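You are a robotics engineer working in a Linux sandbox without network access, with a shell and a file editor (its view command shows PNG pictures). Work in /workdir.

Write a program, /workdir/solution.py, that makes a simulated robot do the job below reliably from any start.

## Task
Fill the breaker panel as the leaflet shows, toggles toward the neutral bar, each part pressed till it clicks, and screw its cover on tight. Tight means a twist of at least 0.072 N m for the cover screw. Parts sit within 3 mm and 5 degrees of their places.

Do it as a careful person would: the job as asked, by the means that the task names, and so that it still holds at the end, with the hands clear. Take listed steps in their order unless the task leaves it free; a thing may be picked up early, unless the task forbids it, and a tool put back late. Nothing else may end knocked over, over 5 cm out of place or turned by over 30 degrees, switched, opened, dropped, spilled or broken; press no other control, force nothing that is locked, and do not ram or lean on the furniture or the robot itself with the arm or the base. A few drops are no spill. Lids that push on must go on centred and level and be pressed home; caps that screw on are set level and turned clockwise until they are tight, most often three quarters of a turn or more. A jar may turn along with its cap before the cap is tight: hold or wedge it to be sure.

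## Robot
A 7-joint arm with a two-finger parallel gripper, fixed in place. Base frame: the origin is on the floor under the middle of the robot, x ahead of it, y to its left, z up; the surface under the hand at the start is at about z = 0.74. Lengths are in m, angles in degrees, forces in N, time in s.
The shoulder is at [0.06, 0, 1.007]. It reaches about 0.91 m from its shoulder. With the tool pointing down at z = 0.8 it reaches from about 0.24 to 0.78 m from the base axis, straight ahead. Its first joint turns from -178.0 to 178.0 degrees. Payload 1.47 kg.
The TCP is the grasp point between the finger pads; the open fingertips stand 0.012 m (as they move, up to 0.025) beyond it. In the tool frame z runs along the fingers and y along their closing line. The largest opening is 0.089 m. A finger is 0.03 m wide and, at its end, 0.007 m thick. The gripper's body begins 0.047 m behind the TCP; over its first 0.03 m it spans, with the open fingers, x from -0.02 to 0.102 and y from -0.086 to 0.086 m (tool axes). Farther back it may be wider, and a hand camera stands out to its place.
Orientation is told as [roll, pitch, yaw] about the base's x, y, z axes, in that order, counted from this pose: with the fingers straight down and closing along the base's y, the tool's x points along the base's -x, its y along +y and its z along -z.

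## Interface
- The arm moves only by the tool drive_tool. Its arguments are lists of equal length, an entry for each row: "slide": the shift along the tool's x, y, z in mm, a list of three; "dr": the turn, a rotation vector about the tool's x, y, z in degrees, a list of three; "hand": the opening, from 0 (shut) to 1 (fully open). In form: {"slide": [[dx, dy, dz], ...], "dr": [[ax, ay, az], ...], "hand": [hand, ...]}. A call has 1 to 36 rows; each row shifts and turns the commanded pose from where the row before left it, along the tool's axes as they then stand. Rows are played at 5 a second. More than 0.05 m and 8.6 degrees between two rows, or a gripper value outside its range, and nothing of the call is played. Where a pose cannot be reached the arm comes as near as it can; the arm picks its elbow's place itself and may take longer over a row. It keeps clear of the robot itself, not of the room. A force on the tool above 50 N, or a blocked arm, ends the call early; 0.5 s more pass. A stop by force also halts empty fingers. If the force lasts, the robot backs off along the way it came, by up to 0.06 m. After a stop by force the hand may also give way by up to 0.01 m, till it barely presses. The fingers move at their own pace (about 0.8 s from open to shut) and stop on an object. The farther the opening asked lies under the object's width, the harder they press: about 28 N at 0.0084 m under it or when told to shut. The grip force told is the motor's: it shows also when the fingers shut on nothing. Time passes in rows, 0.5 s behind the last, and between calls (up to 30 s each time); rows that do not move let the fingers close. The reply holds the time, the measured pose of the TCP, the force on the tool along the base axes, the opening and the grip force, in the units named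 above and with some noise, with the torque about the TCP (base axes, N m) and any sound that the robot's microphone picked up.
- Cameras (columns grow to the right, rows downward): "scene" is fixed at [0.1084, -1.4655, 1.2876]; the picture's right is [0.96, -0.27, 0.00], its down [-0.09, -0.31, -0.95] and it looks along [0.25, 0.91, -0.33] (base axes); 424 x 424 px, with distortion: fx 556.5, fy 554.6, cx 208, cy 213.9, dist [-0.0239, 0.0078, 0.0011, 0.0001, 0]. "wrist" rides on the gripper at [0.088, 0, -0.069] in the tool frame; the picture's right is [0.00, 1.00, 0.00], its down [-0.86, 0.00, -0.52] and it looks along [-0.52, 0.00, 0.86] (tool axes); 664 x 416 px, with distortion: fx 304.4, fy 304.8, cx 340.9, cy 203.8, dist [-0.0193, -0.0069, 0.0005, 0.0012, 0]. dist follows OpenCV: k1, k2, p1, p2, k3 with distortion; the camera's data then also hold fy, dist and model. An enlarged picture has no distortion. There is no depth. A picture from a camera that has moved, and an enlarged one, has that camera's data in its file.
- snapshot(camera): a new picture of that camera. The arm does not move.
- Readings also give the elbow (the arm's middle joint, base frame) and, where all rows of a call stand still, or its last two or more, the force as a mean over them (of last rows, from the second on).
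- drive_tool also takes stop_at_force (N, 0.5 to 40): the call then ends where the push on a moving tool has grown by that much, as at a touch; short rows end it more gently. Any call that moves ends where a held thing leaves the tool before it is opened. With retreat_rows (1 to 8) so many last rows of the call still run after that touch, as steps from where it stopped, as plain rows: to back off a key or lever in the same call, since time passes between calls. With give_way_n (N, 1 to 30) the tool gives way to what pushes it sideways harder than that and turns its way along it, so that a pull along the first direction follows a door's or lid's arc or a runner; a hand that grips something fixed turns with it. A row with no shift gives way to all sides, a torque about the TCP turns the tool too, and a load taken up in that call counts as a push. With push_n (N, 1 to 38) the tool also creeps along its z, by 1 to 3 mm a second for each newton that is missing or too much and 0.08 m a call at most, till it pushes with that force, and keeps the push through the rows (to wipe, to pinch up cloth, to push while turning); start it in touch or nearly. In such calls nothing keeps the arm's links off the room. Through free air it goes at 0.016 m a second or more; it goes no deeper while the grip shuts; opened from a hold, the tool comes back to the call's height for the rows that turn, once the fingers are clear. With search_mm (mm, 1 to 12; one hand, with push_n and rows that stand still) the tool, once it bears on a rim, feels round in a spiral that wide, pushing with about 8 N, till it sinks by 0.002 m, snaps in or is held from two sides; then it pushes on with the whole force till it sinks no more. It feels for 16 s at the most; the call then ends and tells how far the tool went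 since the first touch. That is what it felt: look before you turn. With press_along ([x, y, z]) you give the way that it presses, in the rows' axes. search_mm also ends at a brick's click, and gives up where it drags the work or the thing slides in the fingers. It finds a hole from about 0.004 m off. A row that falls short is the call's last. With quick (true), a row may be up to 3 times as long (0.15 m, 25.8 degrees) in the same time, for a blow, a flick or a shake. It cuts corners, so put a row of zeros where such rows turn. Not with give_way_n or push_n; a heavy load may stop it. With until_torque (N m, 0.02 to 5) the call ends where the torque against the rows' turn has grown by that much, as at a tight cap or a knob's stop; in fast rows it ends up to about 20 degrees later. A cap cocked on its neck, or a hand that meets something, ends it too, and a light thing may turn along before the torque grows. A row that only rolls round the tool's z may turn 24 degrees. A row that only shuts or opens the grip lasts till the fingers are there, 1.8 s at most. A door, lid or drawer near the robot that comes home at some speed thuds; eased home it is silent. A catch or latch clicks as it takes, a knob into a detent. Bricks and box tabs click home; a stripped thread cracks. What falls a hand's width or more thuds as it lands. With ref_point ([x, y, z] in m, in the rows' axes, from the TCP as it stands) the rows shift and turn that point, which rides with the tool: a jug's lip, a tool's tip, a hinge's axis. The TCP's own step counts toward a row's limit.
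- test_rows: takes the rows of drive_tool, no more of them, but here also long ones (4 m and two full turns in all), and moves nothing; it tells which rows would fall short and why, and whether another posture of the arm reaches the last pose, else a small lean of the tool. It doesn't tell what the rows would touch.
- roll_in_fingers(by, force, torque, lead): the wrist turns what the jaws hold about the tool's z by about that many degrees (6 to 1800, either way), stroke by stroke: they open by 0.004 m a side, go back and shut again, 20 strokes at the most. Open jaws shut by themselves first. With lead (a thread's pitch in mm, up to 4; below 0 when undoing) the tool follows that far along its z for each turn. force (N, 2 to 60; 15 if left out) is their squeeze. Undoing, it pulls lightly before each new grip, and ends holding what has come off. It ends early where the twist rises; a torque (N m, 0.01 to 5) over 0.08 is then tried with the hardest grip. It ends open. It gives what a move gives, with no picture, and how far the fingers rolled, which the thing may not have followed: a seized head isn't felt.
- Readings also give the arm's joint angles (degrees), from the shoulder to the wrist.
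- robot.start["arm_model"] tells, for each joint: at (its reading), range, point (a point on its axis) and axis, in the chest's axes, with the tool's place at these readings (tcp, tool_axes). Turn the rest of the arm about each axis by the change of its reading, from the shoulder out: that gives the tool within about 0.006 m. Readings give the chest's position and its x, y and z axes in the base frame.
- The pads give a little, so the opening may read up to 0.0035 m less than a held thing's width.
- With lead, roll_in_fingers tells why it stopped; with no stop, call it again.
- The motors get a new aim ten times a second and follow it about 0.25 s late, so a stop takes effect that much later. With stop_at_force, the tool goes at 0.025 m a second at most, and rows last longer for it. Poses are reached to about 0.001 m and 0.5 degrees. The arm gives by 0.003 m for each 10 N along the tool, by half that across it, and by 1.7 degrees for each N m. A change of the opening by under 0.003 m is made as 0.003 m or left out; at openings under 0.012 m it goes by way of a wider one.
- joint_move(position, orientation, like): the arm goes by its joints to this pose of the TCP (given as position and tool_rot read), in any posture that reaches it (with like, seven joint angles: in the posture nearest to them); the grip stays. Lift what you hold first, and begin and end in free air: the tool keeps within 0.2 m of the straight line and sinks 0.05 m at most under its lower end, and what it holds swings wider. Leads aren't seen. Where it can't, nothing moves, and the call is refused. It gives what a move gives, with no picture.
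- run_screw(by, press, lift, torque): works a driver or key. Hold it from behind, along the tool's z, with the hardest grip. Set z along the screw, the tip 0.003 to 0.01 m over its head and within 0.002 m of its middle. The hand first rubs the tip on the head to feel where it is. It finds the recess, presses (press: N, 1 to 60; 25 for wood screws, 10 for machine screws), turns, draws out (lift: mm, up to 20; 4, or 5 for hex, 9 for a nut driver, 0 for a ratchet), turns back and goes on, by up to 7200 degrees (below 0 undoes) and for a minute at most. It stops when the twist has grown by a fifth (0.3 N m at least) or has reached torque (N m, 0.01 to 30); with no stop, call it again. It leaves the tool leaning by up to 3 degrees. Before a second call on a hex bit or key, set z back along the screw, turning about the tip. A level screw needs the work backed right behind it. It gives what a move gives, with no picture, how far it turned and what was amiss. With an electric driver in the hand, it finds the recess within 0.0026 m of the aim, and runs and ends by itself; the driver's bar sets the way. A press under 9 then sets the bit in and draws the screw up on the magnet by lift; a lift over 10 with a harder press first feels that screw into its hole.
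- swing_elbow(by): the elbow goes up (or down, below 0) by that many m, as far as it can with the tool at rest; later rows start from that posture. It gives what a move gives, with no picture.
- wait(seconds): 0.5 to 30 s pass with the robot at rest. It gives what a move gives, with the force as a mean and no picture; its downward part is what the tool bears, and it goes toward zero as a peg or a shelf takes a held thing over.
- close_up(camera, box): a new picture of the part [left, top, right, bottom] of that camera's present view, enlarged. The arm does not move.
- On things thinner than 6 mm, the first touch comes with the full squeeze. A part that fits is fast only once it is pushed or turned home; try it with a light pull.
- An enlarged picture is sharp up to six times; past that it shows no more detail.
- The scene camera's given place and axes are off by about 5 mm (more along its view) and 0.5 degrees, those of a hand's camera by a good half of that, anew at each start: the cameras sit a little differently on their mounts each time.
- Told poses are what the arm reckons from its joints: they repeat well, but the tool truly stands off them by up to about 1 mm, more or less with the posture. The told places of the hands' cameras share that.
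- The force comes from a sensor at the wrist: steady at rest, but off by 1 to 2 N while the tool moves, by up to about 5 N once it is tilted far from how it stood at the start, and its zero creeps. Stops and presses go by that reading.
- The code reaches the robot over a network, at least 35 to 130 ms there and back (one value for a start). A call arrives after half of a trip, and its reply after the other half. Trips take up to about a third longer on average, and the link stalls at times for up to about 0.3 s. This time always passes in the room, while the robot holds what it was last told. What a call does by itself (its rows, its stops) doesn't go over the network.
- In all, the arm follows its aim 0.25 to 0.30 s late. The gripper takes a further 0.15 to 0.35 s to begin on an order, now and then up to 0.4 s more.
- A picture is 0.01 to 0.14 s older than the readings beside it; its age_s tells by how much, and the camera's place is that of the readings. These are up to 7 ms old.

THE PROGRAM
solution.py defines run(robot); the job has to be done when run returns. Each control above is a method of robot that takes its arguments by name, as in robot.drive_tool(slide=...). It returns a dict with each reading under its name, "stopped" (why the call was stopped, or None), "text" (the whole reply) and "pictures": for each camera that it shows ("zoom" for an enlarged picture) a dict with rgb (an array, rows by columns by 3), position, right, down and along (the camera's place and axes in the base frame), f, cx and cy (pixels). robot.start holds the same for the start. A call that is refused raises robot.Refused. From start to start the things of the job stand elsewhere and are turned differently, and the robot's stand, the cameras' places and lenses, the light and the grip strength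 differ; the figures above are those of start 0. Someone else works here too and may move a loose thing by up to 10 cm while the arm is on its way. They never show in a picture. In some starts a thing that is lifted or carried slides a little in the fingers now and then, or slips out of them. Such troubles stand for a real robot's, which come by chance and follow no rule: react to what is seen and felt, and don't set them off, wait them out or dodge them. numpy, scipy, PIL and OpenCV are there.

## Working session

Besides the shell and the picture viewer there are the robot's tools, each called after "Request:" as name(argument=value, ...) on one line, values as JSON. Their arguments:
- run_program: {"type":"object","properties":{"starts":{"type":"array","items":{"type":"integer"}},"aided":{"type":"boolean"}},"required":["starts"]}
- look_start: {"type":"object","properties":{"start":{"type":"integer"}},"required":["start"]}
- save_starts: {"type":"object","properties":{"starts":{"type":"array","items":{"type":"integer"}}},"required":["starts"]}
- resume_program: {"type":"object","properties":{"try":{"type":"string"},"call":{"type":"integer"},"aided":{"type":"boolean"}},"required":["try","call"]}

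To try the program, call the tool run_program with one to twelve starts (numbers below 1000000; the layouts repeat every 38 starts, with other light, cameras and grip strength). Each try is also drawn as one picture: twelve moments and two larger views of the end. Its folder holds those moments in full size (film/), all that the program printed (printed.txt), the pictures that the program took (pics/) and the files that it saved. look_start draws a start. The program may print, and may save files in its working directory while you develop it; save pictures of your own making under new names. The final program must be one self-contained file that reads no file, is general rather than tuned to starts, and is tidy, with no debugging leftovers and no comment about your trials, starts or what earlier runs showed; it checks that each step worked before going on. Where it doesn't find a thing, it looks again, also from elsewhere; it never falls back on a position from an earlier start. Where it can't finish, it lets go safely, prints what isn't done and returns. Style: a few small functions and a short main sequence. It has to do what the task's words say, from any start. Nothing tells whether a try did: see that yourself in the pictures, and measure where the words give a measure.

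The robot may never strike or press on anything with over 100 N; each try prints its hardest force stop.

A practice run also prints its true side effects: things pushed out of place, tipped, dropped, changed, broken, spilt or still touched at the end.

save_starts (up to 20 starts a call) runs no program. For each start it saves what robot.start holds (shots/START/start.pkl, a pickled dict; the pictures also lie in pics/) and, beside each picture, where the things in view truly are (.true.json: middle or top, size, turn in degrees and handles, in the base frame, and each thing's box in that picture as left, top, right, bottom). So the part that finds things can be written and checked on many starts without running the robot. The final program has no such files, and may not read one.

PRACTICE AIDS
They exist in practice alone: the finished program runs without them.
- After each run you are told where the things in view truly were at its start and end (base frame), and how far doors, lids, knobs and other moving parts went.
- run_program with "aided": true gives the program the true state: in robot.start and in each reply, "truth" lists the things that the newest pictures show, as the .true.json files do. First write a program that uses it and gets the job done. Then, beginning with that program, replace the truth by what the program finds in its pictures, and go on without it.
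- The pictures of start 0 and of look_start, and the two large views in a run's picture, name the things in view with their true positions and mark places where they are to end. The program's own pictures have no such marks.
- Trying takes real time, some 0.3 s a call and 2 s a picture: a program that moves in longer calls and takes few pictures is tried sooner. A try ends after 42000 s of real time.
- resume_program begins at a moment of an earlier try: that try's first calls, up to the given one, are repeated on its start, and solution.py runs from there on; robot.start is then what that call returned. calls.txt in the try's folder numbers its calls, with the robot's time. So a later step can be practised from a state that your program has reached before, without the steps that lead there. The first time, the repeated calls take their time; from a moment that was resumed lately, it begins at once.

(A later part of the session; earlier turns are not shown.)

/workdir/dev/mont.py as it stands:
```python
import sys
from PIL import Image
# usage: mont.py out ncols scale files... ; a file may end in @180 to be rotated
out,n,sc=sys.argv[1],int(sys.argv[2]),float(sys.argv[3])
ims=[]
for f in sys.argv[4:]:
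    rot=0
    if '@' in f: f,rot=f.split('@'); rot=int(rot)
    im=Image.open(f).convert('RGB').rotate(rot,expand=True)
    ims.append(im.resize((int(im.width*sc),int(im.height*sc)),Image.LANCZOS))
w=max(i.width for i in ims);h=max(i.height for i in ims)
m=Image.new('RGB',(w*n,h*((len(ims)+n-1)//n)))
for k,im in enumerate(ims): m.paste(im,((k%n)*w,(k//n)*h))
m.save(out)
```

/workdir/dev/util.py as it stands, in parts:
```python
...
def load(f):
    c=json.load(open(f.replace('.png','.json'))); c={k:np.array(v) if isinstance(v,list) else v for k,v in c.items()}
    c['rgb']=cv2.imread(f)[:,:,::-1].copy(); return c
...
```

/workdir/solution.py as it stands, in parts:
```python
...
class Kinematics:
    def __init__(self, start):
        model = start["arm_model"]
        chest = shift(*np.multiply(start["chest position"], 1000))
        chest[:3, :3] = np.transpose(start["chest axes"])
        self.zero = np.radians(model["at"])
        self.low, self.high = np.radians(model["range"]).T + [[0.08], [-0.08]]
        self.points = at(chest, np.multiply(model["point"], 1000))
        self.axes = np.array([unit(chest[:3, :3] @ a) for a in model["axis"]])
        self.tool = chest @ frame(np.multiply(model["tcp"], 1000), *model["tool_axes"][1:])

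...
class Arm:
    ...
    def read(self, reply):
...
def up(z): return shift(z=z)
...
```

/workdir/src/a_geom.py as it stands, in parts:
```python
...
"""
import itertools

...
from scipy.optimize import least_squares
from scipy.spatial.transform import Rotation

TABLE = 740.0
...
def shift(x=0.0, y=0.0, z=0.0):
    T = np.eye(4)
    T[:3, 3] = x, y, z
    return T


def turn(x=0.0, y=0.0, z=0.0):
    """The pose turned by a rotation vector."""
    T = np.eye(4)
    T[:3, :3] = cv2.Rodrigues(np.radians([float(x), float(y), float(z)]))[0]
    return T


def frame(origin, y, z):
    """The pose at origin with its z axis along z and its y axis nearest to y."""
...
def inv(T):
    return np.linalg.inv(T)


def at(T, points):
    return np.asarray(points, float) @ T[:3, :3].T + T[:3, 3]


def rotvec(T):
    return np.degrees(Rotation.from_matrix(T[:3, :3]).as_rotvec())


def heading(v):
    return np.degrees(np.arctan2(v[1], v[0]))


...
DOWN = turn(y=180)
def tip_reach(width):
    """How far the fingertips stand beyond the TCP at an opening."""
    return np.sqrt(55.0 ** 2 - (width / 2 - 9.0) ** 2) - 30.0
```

```bash
cd /workdir; P=$(ls -d runs/016*)/pics; rm /tmp/a.png; python3 dev/mont.py /tmp/a.png 4 .7 $(ls $P/*zoom.png ); cut -c1-190 runs/016*/printed.txt | head -16
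```

```text
[[ 6.8000e-01  2.9000e-01  6.8000e-01  6.2601e+02]
 [ 2.1000e-01 -9.6000e-01  2.1000e-01  1.8683e+02]
 [ 7.1000e-01  0.0000e+00 -7.1000e-01  7.6998e+02]
 [ 0.0000e+00  0.0000e+00  0.0000e+00  1.0000e+00]]
at t 7.7 [626.1, 186.8, 770.5] [-0.1, 45.0, -163.1] F [0.0, 0.0, -0.1] M [0.04, 0.02, 0.03] w 0.0324 0.0 None []
grip t 9.3 [626.2, 187.0, 769.5] [-0.1, 45.0, -163.1] F [-0.18, 0.1, 0.04] M [0.04, 0.01, 0.03] w 0.0159 27.9 None []
w t 14.3 [652.8, 179.3, 876.5] [-0.1, -20.8, -162.9] F [0.01, -0.05, -0.17] M [0.0, -0.01, -0.02] w 0.0159 27.9 None []
set t 16.9 [656.4, 180.6, 860.0] [-0.1, -20.7, -162.9] F [-0.1, 0.0, -0.4] M [-0.02, -0.02, -0.01] w 0.0159 27.8 None []
open t 19.2 [657.0, 181.5, 860.3] [-0.1, -20.5, -162.9] F [0.13, -0.06, 0.02] M [0.01, -0.03, -0.01] w 0.034 0.1 None []
at t 27.5 [640.4, 170.7, 839.3] [0.1, -45.1, -73.1] F [0.2, -0.1, 0.0] M [-0.01, -0.01, 0.01] w 0.034 0.1 None []
grip t 29.2 [640.4, 170.7, 839.2] [0.1, -45.1, -73.1] F [0.32, -0.06, 0.12] M [0.01, 0.02, -0.01] w 0.0 22.1 None []
set t 36.1 [639.1, 148.3, 767.6] [0.7, 45.0, -72.5] F [-2.7, -1.9, 5.6] M [0.0, 0.13, 0.0] w 0.0 22.6 stopped in row 3: the force on the tool changed by as much as was asked; the commanded p
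grip t 46.0 [620.3, 200.1, 772.1] [-0.1, 0.0, -73.2] F [0.0, 0.05, 0.2] M [0.0, 0.0, 0.0] w 0.0 23.0 None []
push4 t 53.1 [457.7, -29.1, 787.8] [0.1, 0.0, -90.3] F [-0.1, -0.2, 0.3] M [0.03, 0.01, 0.0] w 0.0 22.9 stopped in row 8: the force on the tool changed by as much as was asked; the commanded
[ 0.4 -0.   9.1]
push12 t 54.6 [457.7, -29.2, 787.8] [0.1, 0.0, -90.3] F [-0.5, -0.3, 0.8] M [0.04, 0.04, 0.0] w 0.0 23.2 stopped in row 4: the force on the tool changed by as much as was asked; the commande
```

View /tmp/a.png

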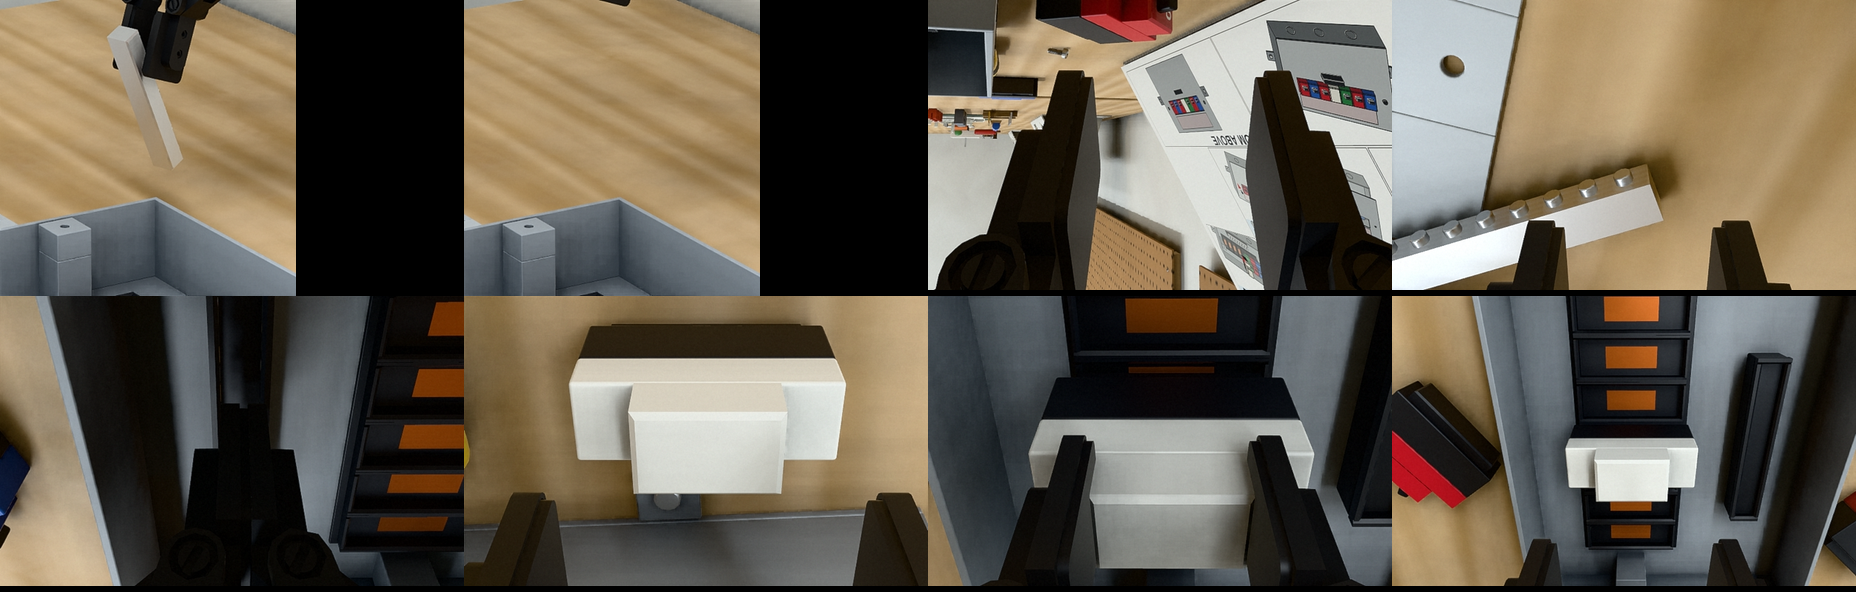

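```bash
cd /workdir
cat > src/b_shapes.py <<'E'


# ---------------------------------------------------------------- shapes

class Solid:
    """A convex body with its face planes and its edges."""

    def __init__(self, corners, colour=None):
        self.corners, self.colour = np.array(corners, float), colour
        hull = ConvexHull(self.corners)
        self.planes = np.unique(hull.equations.round(5), axis=0)
        ends, normals = [], []
        for i, neighbours in enumerate(hull.neighbors):
            for k, j in enumerate(neighbours):
                if j > i and hull.equations[i, :3] @ hull.equations[j, :3] < 0.9999:
                    ends.append(self.corners[np.delete(hull.simplices[i], k)])
                    normals.append(hull.equations[[i, j], :3])
        self.ends, self.normals = np.array(ends), np.array(normals)


def pieces(lines, length):
    """Cuts lines into pieces; gives their middles, half lengths as vectors and line numbers."""
    way = lines[:, 1] - lines[:, 0]
    count = np.ceil(np.linalg.norm(way, axis=1) / length).astype(int)
    line = np.repeat(np.arange(len(lines)), count)
    part = (np.concatenate([np.arange(n) for n in count]) + 0.5) / count[line]
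    return lines[line, 0] + way[line] * part[:, None], way[line] / count[line, None] / 2, line


class Shape:
    """Solids, and the lines to look for if these are not the solids' own edges."""

    def __init__(self, solids, lines=None):
        self.solids, self.lines = solids, None if lines is None else np.array(lines, float)
        self.corners = np.vstack([s.corners for s in solids])
        self.middle = (self.corners.min(0) + self.corners.max(0)) / 2
        self.radius = np.linalg.norm(self.corners - self.middle, axis=1).max()
        self.planes = np.vstack([s.planes for s in solids])
        self.firsts = np.cumsum([0] + [len(s.planes) for s in solids[:-1]])
        self.ends = np.vstack([s.ends for s in solids])
        self.normals = np.vstack([s.normals for s in solids])
        self.points = np.vstack([self.corners, pieces(self.ends, 6)[0]])

    def distance(self, points):
        """How far each point lies outside, at least."""
        heights = points @ self.planes[:, :3].T + self.planes[:, 3]
        return np.maximum.reduceat(heights, self.firsts, axis=1).min(1)

    def hides(self, points, eye):
        """Which points the eye cannot see because of this shape."""
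        height = points @ self.planes[:, :3].T + self.planes[:, 3] + 0.25
        rise = (eye - points) @ self.planes[:, :3].T + 1e-9
        enter = np.maximum.reduceat(np.where(rise < 0, -height / rise, 0), self.firsts, axis=1)
        leave = np.minimum.reduceat(np.where(rise > 0, -height / rise, 1), self.firsts, axis=1)
        return (np.maximum(enter, 0) < np.minimum(leave, 1)).any(1)

    def outline(self, eye):
        """The lines that show from the eye: creases and contours."""
        if self.lines is not None:
            return self.lines
        facing = np.einsum("efk,ek->ef", self.normals, eye - self.ends[:, 0]) > 0
        crease = (self.normals[:, 0] * self.normals[:, 1]).sum(1) < 0.8
        return self.ends[(facing[:, 0] != facing[:, 1]) | (facing[:, 0] & crease)]


def cuboid(x, y, z, colour=None):
    """Each extent is a pair of limits, or one number for as much to either side."""
    return Solid(list(itertools.product(*[(-e, e) if np.isscalar(e) else e for e in (x, y, z)])), colour)


def ring(radius, z, x=0.0, y=0.0, n=16):
    angles = np.arange(n) * 2 * np.pi / n
    return np.c_[x + radius * np.cos(angles), y + radius * np.sin(angles), np.full(n, z)]


def lathe(*profile, n=16):
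    return Solid(np.vstack([ring(radius, z, n=n) for radius, z in profile]))


def loop(corners):
    return list(zip(corners, np.roll(corners, 1, axis=0)))


def rectangle(x, y, z):
    return np.array([[x[0], y[0], z], [x[1], y[0], z], [x[1], y[1], z], [x[0], y[1], z]], float)


# The panel's frame lies on the table under the middle socket: x away from the neutral bar, y along the row.
LEAFLET_ORDER = ("blue", "red", "green", "white", "red", "blue", "red")
SLOTS = 25.5 * np.arange(3, -4, -1)
FLOOR, SOCKET, RIM, LID, POST, TROUGH = 3.0, 7.0, 52.0, 55.0, 110.0, -78.0
CONTACTS = [rectangle((-15, 15), (y - 6, y + 6), SOCKET) for y in SLOTS]
PANEL = Shape(
    [cuboid((-120, -117), 125, (0, RIM)), cuboid((67, 70), 125, (0, RIM)),
     cuboid((-120, 70), (122, 125), (0, RIM)), cuboid((-120, 70), (-125, -122), (0, RIM)),
     cuboid(11, (99, 122), (0, RIM)), cuboid(11, (-122, -99), (0, RIM)),
     cuboid((-120, 70), 125, (0, FLOOR)), cuboid(36, 92, (0, SOCKET - 0.1)),
     cuboid((30.5, 33.5), 90, (0, 11.5)), cuboid((-33.5, -30.5), 90, (0, 11.5)),
     *[cuboid(33, (y - 2, y + 2), (0, 11.5)) for y in 25.5 * np.arange(-3.5, 4)],
     cuboid((TROUGH - 9.5, TROUGH + 9.5), 53, (0, 24.5)),
     cuboid((-36, -14), (125, 146), (0, 6)), cuboid((-36, -14), (-146, -125), (0, 6))],
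    [line for corners in CONTACTS + [rectangle((-11, 11), (y - 11, y + 11), RIM) for y in (POST, -POST)]
     for line in loop(corners)])

# The cover's frame is the panel's when it is on, lifted to the rim.
LABELS = [rectangle((27.5, 44.5), (y - 10.5, y + 10.5), 3.1) for y in SLOTS]
HANDLE = -37.0
COVER = Shape(
    [cuboid((-120, -19.75), 125, (0, 3)), cuboid((19.75, 70), 125, (0, 3)),
     cuboid(19.75, (89.75, 125), (0, 3)), cuboid(19.75, (-125, -89.75), (0, 3)),
     cuboid((HANDLE - 6, HANDLE + 6), 24, (3, 21))],
    [line for corners in LABELS + [rectangle((-120, 70), (-125, 125), 3),
                                   rectangle((-19.75, 19.75), (-89.75, 89.75), 3)]
     for line in loop(corners)])

# A breaker stands on its frame's origin as in the panel, its toggle toward -x.
BLANK = Shape([cuboid(30, 10, (0, 7), "dark"), cuboid(36, 12.3, (7, 30), "dark"),
               cuboid(36, 12.3, (30, 45), "own"), cuboid(19, 12.3, (45, 60.5), "own")])
BREAKER = Shape(BLANK.solids + [Solid([[x + lean, y, z] for x in (-11.5, -4) for y in (-6, 6)
                                       for lean, z in ((0, 61), (-3, 71.5))], "dark")])
STUDS = [np.array([0, y, 9.5]) for y in 12.0 * np.arange(-3.5, 4)]
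BAR = Shape([cuboid(6, 50, 8)] + [Solid(np.vstack([ring(2.7, z, y=y, n=8) for z in (8, 11)])) for _, y, _ in STUDS])
# A screw's frame lies in the middle of its head, the shank along -z.
SCREW = Shape([lathe((4.5, -2), (4.5, 0.8), (3.5, 2)), lathe((1.6, -16), (2.4, -15.2), (2.4, -2))])
LEAFLET = Shape([Solid([[x, y, z] for y in (-210, 210) for x, z in ((0, 0), (153, 265), (158, 265), (193, 0))])],
                loop(np.array([[0, -210, 1], [0, 210, 1], [153, 210, 265], [153, -210, 265]])))


@functools.lru_cache(maxsize=None)
def hand_shape(opening):
    """The gripper with its camera and the last link, in the tool frame."""
    half, tip = opening / 2, tip_reach(opening)
    solids = [Solid([[x * s, y, z] for s in (1, -1) for y in (53, -53) for x, z in ((24, -43), (38, -150))]),
              cuboid((-58, -30), 20, (-122, -78)), lathe((45, -150), (45, -295), n=8),
              Solid([[x, y, z] for y in (14, -14) for x, z in ((74, -78), (95, -58), (108, -85), (35, -128))])]
    for s in (1, -1):
        link = ((half, tip - 50), (half + 17, tip - 38), (56 + 0.74 * half, -32 - 0.66 * half), (50, -92))
        solids += [cuboid(16, sorted((s * half, s * (half + 7))), (tip - 10, tip)),
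                   cuboid(16, sorted((s * half, s * (half + 14))), (tip - 50, tip - 10)),
                   Solid([[x, s * y, z] for x in (8, -8) for y, z in link])]
    return Shape(solids)


class Thing:
    def __init__(self, kind, shape, pose):
        self.kind, self.shape, self.pose = kind, shape, pose

    @property
    def middle(self):
        return at(self.pose, self.shape.middle)


def hand_at(pose, opening):
    return Thing("hand", hand_shape(round(opening)), pose)


def clearance(mover, obstacles, enough=30.0):
    """The least gap between a thing and the obstacles, if it is less than enough."""
    least, points = enough, at(mover.pose, mover.shape.points)
    for other in obstacles:
        near = np.linalg.norm(points - other.middle, axis=1) < other.shape.radius + enough
        if near.any():
            least = min(least, other.shape.distance(at(inv(other.pose), points[near])).min(),
                        mover.shape.distance(at(inv(mover.pose) @ other.pose, other.shape.corners)).min())
    return least
E
cat > src/c_vision.py <<'E'


# ---------------------------------------------------------------- pictures

class View:
    """A picture of the wrist camera; fix corrects the camera's told place."""

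    def __init__(self, picture, fix, hand):
        self.told = frame(np.multiply(picture["position"], 1000), picture["down"], picture["along"])
        self.fix, self.hand = fix, hand
        self.f, self.centre = picture["f"], np.array([picture["cx"], picture["cy"]])
        self.rgb = np.ascontiguousarray(picture["rgb"], np.float32)
        self.smooth = cv2.GaussianBlur(self.rgb, (0, 0), 0.9)
        self.size = np.array(self.rgb.shape[1::-1])

    @property
    def pose(self):
        return self.told @ self.fix

    @property
    def eye(self):
        return self.pose[:3, 3]

    def pixels(self, points):
        p = at(inv(self.pose), points)
        return p[..., :2] / np.maximum(p[..., 2:], 1) * self.f + self.centre

    def ground(self, pixels, z):
        """Where the rays through the pixels meet the level z."""
        flat = (np.asarray(pixels, float) - self.centre) / self.f
        rays = np.concatenate([flat, np.ones_like(flat[..., :1])], -1) @ self.pose[:3, :3].T
        return self.eye + rays * (z - self.eye[2]) / np.minimum(rays[..., 2:], -1e-3)

    def scale(self, points):
        """Pixels to a millimetre there."""
        return self.f / at(inv(self.pose), points)[..., 2]

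    def cover(self, things, margin=0):
        """Mask of the pixels that the things take up."""
        mask = np.zeros(self.rgb.shape[:2], np.uint8)
        for thing in things:
            for solid in thing.shape.solids:
                corners = at(thing.pose, solid.corners)
                if (at(inv(self.pose), corners)[:, 2] > 12).all():
                    hull = cv2.convexHull(self.pixels(corners).round().astype(np.int32))
                    cv2.fillConvexPoly(mask, hull, 1)
                    if margin:
                        width = 2 * margin * self.scale(corners.mean(0))
                        cv2.polylines(mask, [hull], True, 1, int(np.clip(width, 1, 200)))
        return mask > 0

    @functools.cached_property
    def free(self):
        """Mask of the pixels that the fingers leave free."""
        return ~self.cover([self.hand], 1.5)

    def sample(self, image, pixels):
        grid = np.asarray(pixels, np.float32)
        flat = grid.reshape(len(grid), -1, 2)
        values = cv2.remap(np.asarray(image, np.float32), flat, None, cv2.INTER_LINEAR)
        return values.reshape(grid.shape[:-1] + np.shape(image)[2:])

    def sees(self, points, things=()):
        seen = self.sample(self.free, self.pixels(points)) > 0.99
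        for thing in things:
            back = inv(thing.pose)
            seen &= ~thing.shape.hides(at(back, points), at(back, self.eye))
        return seen


def edge_pieces(view, thing, others):
    """The visible pieces of a thing's outline, in its own frame."""
    lines = thing.shape.outline(at(inv(thing.pose), view.eye))
    middles, halves, _ = pieces(lines, 7)
    seen = view.sees(at(thing.pose, middles), [thing, *others])
    return middles[seen], halves[seen]


def edge_profiles(view, middles, halves, span):
    """Contrast across each piece, at offsets (in pixels) up to span millimetres to either side."""
    pixels = view.pixels(middles)
    along = view.pixels(middles + halves) - pixels
    across = along[:, ::-1] * [1, -1] / (np.linalg.norm(along, axis=1, keepdims=True) + 1e-9)
    scale = view.scale(middles.mean(0))
    stride = max(0.5, scale / 8)
    offsets = np.arange(-np.ceil(span * scale / stride) - 4, np.ceil(span * scale / stride) + 5) * stride
    grid = (pixels[:, None, None] + along[:, None, None] * np.linspace(-0.8, 0.8, 7)[:, None]
            + across[:, None, None] * offsets[:, None, None])
    colours = view.sample(view.smooth, grid).mean(2)
    step = np.linalg.norm(colours[:, 4:] - colours[:, :-4], axis=2)
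    return pixels, across, offsets[2:-2], step / (colours[:, 2:-2].mean(2) + 40)


def edge_quality(view, thing, others=(), span=0.6):
    """The share of a thing's visible outline that the picture bears out."""
    middles, halves = edge_pieces(view, thing, others)
    if len(middles) < 8:
        return 0.0
    contrast = edge_profiles(view, at(thing.pose, middles), halves @ thing.pose[:3, :3].T, span)[3]
    return float(np.clip(contrast.max(1) / 0.2, 0, 1).mean())


def fit(thing, views, slack, others=(), spans=(4, 2, 1), axes=None, camera_slack=None):
    """Moves a thing till its outline lies on the pictures' edges.

    slack tells how far it may shift along and turn about the axes (the base's if None).
    With camera_slack the views' common correction is fitted too.
    """
    slack = np.r_[slack, np.zeros(6) if camera_slack is None else camera_slack].astype(float)
    loose, x = np.nonzero(slack)[0], np.zeros(12)
    pivot, first, fix = shift(*thing.middle), thing.pose, views[0].fix.copy()
    pivot[:3, :3] = np.eye(3) if axes is None else axes[:3, :3]

    def apply(values):
        x[loose] = values
        thing.pose = pivot @ shift(*x[:3]) @ turn(*x[3:6]) @ inv(pivot) @ first
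        views[0].fix[:] = fix @ shift(*x[6:9]) @ turn(*x[9:])

    def misfit(values):
        apply(values)
        parts = [((view.pixels(at(thing.pose, middles)) - found) * across).sum(1) * weight
                 for view, middles, found, across, weight in matches]
        return np.concatenate(parts + [values / slack[loose]])

    for span in spans:
        matches = []
        for view in views:
            middles, halves = edge_pieces(view, thing, others)
            if len(middles) < 8:
                continue
            pixels, across, offsets, contrast = edge_profiles(
                view, at(thing.pose, middles), halves @ thing.pose[:3, :3].T, span)
            liking = np.sqrt(contrast) * np.exp(-0.5 * (offsets / offsets[-1]) ** 2)
            crest = contrast >= ndimage.maximum_filter1d(contrast, 3, axis=1)
            best = (liking * crest)[:, 1:-1].argmax(1) + 1
            low, peak, high = (contrast[np.arange(len(best)), best + k] for k in (-1, 0, 1))
            nudge = np.clip((high - low) / (4 * peak - 2 * low - 2 * high + 1e-9), -0.5, 0.5)
            found = pixels + across * (offsets[best] + nudge * (offsets[1] - offsets[0]))[:, None]
            weight = np.clip(peak / 0.2, 0, 1) / view.scale(thing.middle) / (0.3 * span)
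            matches.append((view, middles, found, across, weight))
        apply(least_squares(misfit, x[loose], loss="cauchy", x_scale=slack[loose], max_nfev=15).x)
    return float(np.mean([edge_quality(view, thing, others) for view in views]))


ON_TABLE = (10, 10, 0, 0, 0, 10)


class Chart:
    """A level grid of cells for views from above; rows run along its frame's y, columns along x."""

    def __init__(self, pose, x, y, cell):
        self.pose, self.cell = pose @ shift(x[0], y[0]), cell
        xs, ys = np.meshgrid(np.arange(0, x[1] - x[0], cell), np.arange(0, y[1] - y[0], cell))
        self.points = at(self.pose, np.dstack([xs, ys, 0 * xs]))

    def cells(self, points):
        return at(inv(self.pose), points)[..., :2] / self.cell

    def draw(self, views, image_of):
        """Takes each cell from the view that looks most steeply onto it; also tells which were seen."""
        chart, nearest = None, np.full(self.points.shape[:2], np.inf)
        for view in views:
            pixels = view.pixels(self.points)
            values = view.sample(image_of(view), pixels)
            off = np.linalg.norm((self.points - view.eye)[..., :2], axis=2)
            take = (view.sample(view.free, pixels) > 0.99) & (off < nearest)
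            chart = np.zeros_like(values) if chart is None else chart
            chart[take], nearest[take] = values[take], off[take]
        return chart, np.isfinite(nearest)

    def match(self, image, patches, headings):
        """The pose and likeness where a drawing of coloured patches, the first the largest, fits best."""
        middle, best = patches[0][0].mean(0) * [1, 1, 0], (None, -1.0)
        half = np.ceil(np.ptp(patches[0][0], axis=0)[:2] / 2 / self.cell).astype(int)
        drawing = np.zeros((2 * half[1] + 1, 2 * half[0] + 1, 3), np.float32)
        drawing[:] = patches[0][1]
        for corners, colour in patches[1:]:
            outline = ((corners - middle)[:, :2] / self.cell + half) * 16
            cv2.fillConvexPoly(drawing, outline.round().astype(np.int32), colour, shift=4)
        side = int(np.hypot(*image.shape[:2]))
        for angle in headings:
            warp = cv2.getRotationMatrix2D((image.shape[1] / 2, image.shape[0] / 2), float(angle), 1)
            warp[:, 2] += (side - np.array(image.shape[1::-1])) / 2
            turned = cv2.warpAffine(image, warp, (side, side))
            _, likeness, _, corner = cv2.minMaxLoc(cv2.matchTemplate(turned, drawing, cv2.TM_CCOEFF_NORMED))
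            if likeness > best[1]:
                x, y = cv2.invertAffineTransform(warp) @ [*(corner + half), 1] * self.cell
                best = self.pose @ shift(x, y) @ turn(z=angle) @ shift(*-middle), likeness
        return best


def panel_in(view):
    """The panel's pose by its row of copper contacts, or None."""
    chart = Chart(shift(z=TABLE + SOCKET), (100, 850), (-500, 700), 3.0)
    image, _ = chart.draw([view], lambda v: v.smooth)
    warmth = np.clip(image[..., :1] - image[..., 2:], 0, None).repeat(3, axis=2)
    patches = [(rectangle((-33, 33), (-92, 92), 0), (0, 0, 0))] + [(c, (1, 1, 1)) for c in CONTACTS]
    pose, likeness = chart.match(warmth, patches, range(0, 180, 4))
    if likeness < 0.55:
        return None
    beside = [view.sample(view.smooth, view.pixels(at(pose, [[s * TROUGH, y, 17] for y in range(-40, 41, 10)]))).mean()
              for s in (1, -1)]
    return shift(z=-SOCKET) @ pose @ turn(z=0 if beside[0] < beside[1] else 180), likeness, beside
E
sed -i 's/^import itertools/import functools\nimport itertools/; s/^from scipy.spatial.transform/from scipy.spatial import ConvexHull\nfrom scipy.spatial.transform/' src/a_geom.py
cat > dev/t_panel.py <<'E'
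import pickle,time,glob,json
exec(''.join(open(f).read() for f in ['src/a_geom.py','src/b_shapes.py','src/c_vision.py']))
out={}
for s in range(20):
    st=pickle.load(open(f'shots/{s}/start.pkl','rb')); p=dict(st['pictures']['wrist'] if 'pictures' in st else st['wrist'])
    K=np.array([[p['f'],0,p['cx']],[0,p['fy'],p['cy']],[0,0,1]]); p['rgb']=cv2.undistort(p['rgb'],K,p['dist'])
    T=shift(*np.multiply(st['position'],1000)); T[:3,:3]=Rotation.from_euler('xyz',st['tool_rot'],degrees=True).as_matrix()@DOWN[:3,:3]
    v=View(p,np.eye(4),hand_at(T,89)); t=time.time(); r=panel_in(v)
    if r is None: print(s,None); continue
    th=Thing('panel',PANEL,r[0]); q=fit(th,[v],(10,10,3,0,0,5),spans=(5,3,2)); out[s]=th.pose
    print(s,th.pose[:3,3].round(),round(heading(th.pose[:3,0]),1),round(r[1],2),np.round(r[2]),round(q,2),round(time.time()-t,1),(inv(T)@v.told)[:3,3].round(1),rotvec(inv(T)@v.told).round(1),p['f'],T[:3,3])
pickle.dump(out,open('dev/panels.pkl','wb'))
rel={}
for s in out:
    for c in ('scene','wrist'):
        for t in json.load(open(f'shots/{s}/pics/000_{c}.true.json'))['things']:
            k=t['name'] if 'amp' not in t['name'] and 'blank' not in t['name'] else 'brk'
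            rel.setdefault(k,[]).append(np.r_[at(inv(out[s]),np.multiply(t['centre'],1000))[:2],t['foot_top_z'][0],(t['yaw']-heading(out[s][:3,0]))])
for k,v in rel.items(): print(k,len(v),np.min(v,0).round(3),np.max(v,0).round(3))
E
python3 dev/t_panel.py
```

```text
0 [ 534. -136.  731.] 0.2 0.86 [28. 78.] 1.0 2.5 [ 87.5  -0.1 -69.1] [-24.3 -24.4  87.5] 304.4 [ 395.    71.7 1053.3]
1 [505. 322. 739.] 45.3 0.87 [  8. 101.] 1.0 2.2 [ 86.6   0.  -69.8] [-24.4 -24.4  87.5] 304.4 [ 453.1   94.8 1016.9]
2 [ 604. -149.  738.] -44.6 0.88 [75. 10.] 1.0 1.7 [ 86.    0.3 -69.8] [-24.3 -24.4  87.6] 304.4 [462.7   8.2 996.9]
3 [368. 468. 731.] 45.2 0.88 [ 14. 105.] 1.0 1.6 [ 86.4   0.3 -70. ] [-24.4 -24.3  87.6] 304.4 [ 247.   313.3 1062.2]
4 [484. -82. 738.] -0.2 0.88 [  0. 160.] 1.0 1.6 [ 86.5  -0.3 -69.8] [-24.5 -24.4  87.6] 304.4 [533.5 -11.8 998.6]
5 [439. 392. 738.] 44.6 0.84 [ 38. 118.] 1.0 1.8 [ 86.2  -0.3 -69.9] [-24.4 -24.4  87.6] 304.4 [ 180.1  470.7 1014.7]
6 [ 535. -133.  738.] -0.0 0.9 [ 28. 114.] 1.0 1.9 [ 86.3   0.2 -69.9] [-24.5 -24.4  87.6] 304.4 [ 388.3  -52.5 1066.7]
7 [403. 424. 737.] 45.3 0.86 [13. 89.] 1.0 1.7 [ 86.4  -0.4 -70. ] [-24.3 -24.5  87.6] 304.4 [ 427.7  218.7 1018. ]
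8 [533. -25. 744.] -0.1 0.88 [ 9. 69.] 1.0 1.7 [ 86.5   0.5 -69.8] [-24.4 -24.4  87.6] 304.4 [ 368.2 -349.7 1073.6]
9 [538. -27. 734.] -0.1 0.89 [33. 99.] 1.0 1.8 [ 85.9   0.  -69.9] [-24.5 -24.5  87.6] 304.4 [ 452.9  -31.9 1105.8]
10 [489.  22. 735.] -0.1 0.89 [ 9. 86.] 1.0 1.7 [ 86.6   0.5 -69.7] [-24.4 -24.4  87.5] 304.4 [ 377.7 -140.4 1082.9]
11 [539.  18. 735.] 0.1 0.88 [ 20. 115.] 1.0 2.2 [ 86.6   0.2 -70.1] [-24.5 -24.4  87.5] 304.4 [ 382.2  135.3 1080.4]
12 [502. 460. 742.] 45.5 0.87 [ 19. 113.] 1.0 2.5 [ 86.2   0.3 -69.9] [-24.4 -24.4  87.6] 304.4 [ 172.6  392.4 1024.9]
13 [437. 391. 741.] 45.0 0.89 [10. 89.] 1.0 2.2 [ 86.3   0.4 -70.2] [-24.4 -24.6  87.6] 304.4 [ 384.5   77.9 1090.8]
14 [ 482. -130.  742.] -0.3 0.87 [ 16. 142.] 0.99 2.1 [ 86.1  -0.4 -69.6] [-24.3 -24.3  87.6] 304.4 [ 442.4  -41.9 1016.2]
15 [534. -27. 737.] 0.4 0.88 [10. 72.] 1.0 1.9 [ 86.3   0.4 -69.8] [-24.4 -24.4  87.5] 304.4 [ 451.7 -135.7 1026.4]
16 [433. 395. 734.] 44.7 0.89 [19. 99.] 1.0 2.1 [ 86.3   0.3 -69.8] [-24.4 -24.4  87.6] 304.4 [ 454.9  279.2 1012.9]
17 [534. -81. 739.] -0.0 0.87 [ 31. 127.] 1.0 2.1 [ 86.2   0.2 -69.9] [-24.5 -24.5  87.6] 304.4 [ 352.5  115.5 1102.2]
18 [483. -83. 736.] 0.2 0.88 [ 22. 102.] 1.0 2.1 [ 86.2   0.2 -69.9] [-24.4 -24.4  87.6] 304.4 [ 433.6 -162.4 1013.2]
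19 [484.  15. 741.] -0.0 0.9 [ 43. 108.] 1.0 2.0 [ 86.2   0.6 -70. ] [-24.4 -24.5  87.5] 304.4 [ 472.7  247.9 1100.1]
panel cover 40 [-110.629  256.357    0.74  -178.874] [125.314 452.008   0.74  174.298]
brk 280 [-240.775 -534.377    0.74  -219.644] [160.7   110.886   0.74  165.035]
neutral bar 40 [  58.636   22.199    0.74  -220.531] [207.555 406.866   0.74  154.096]
cover screw 76 [-241.975 -435.251    0.736 -217.039] [126.909  -9.281   0.743 174.932]
cross screwdriver 16 [  55.058 -312.98     0.74   -98.446] [ 139.487 -240.541    0.74   -67.224]
breaker panel leaflet 10 [238.963 -32.582   0.74  -97.681] [305.369  89.328   0.74  -89.702]
```

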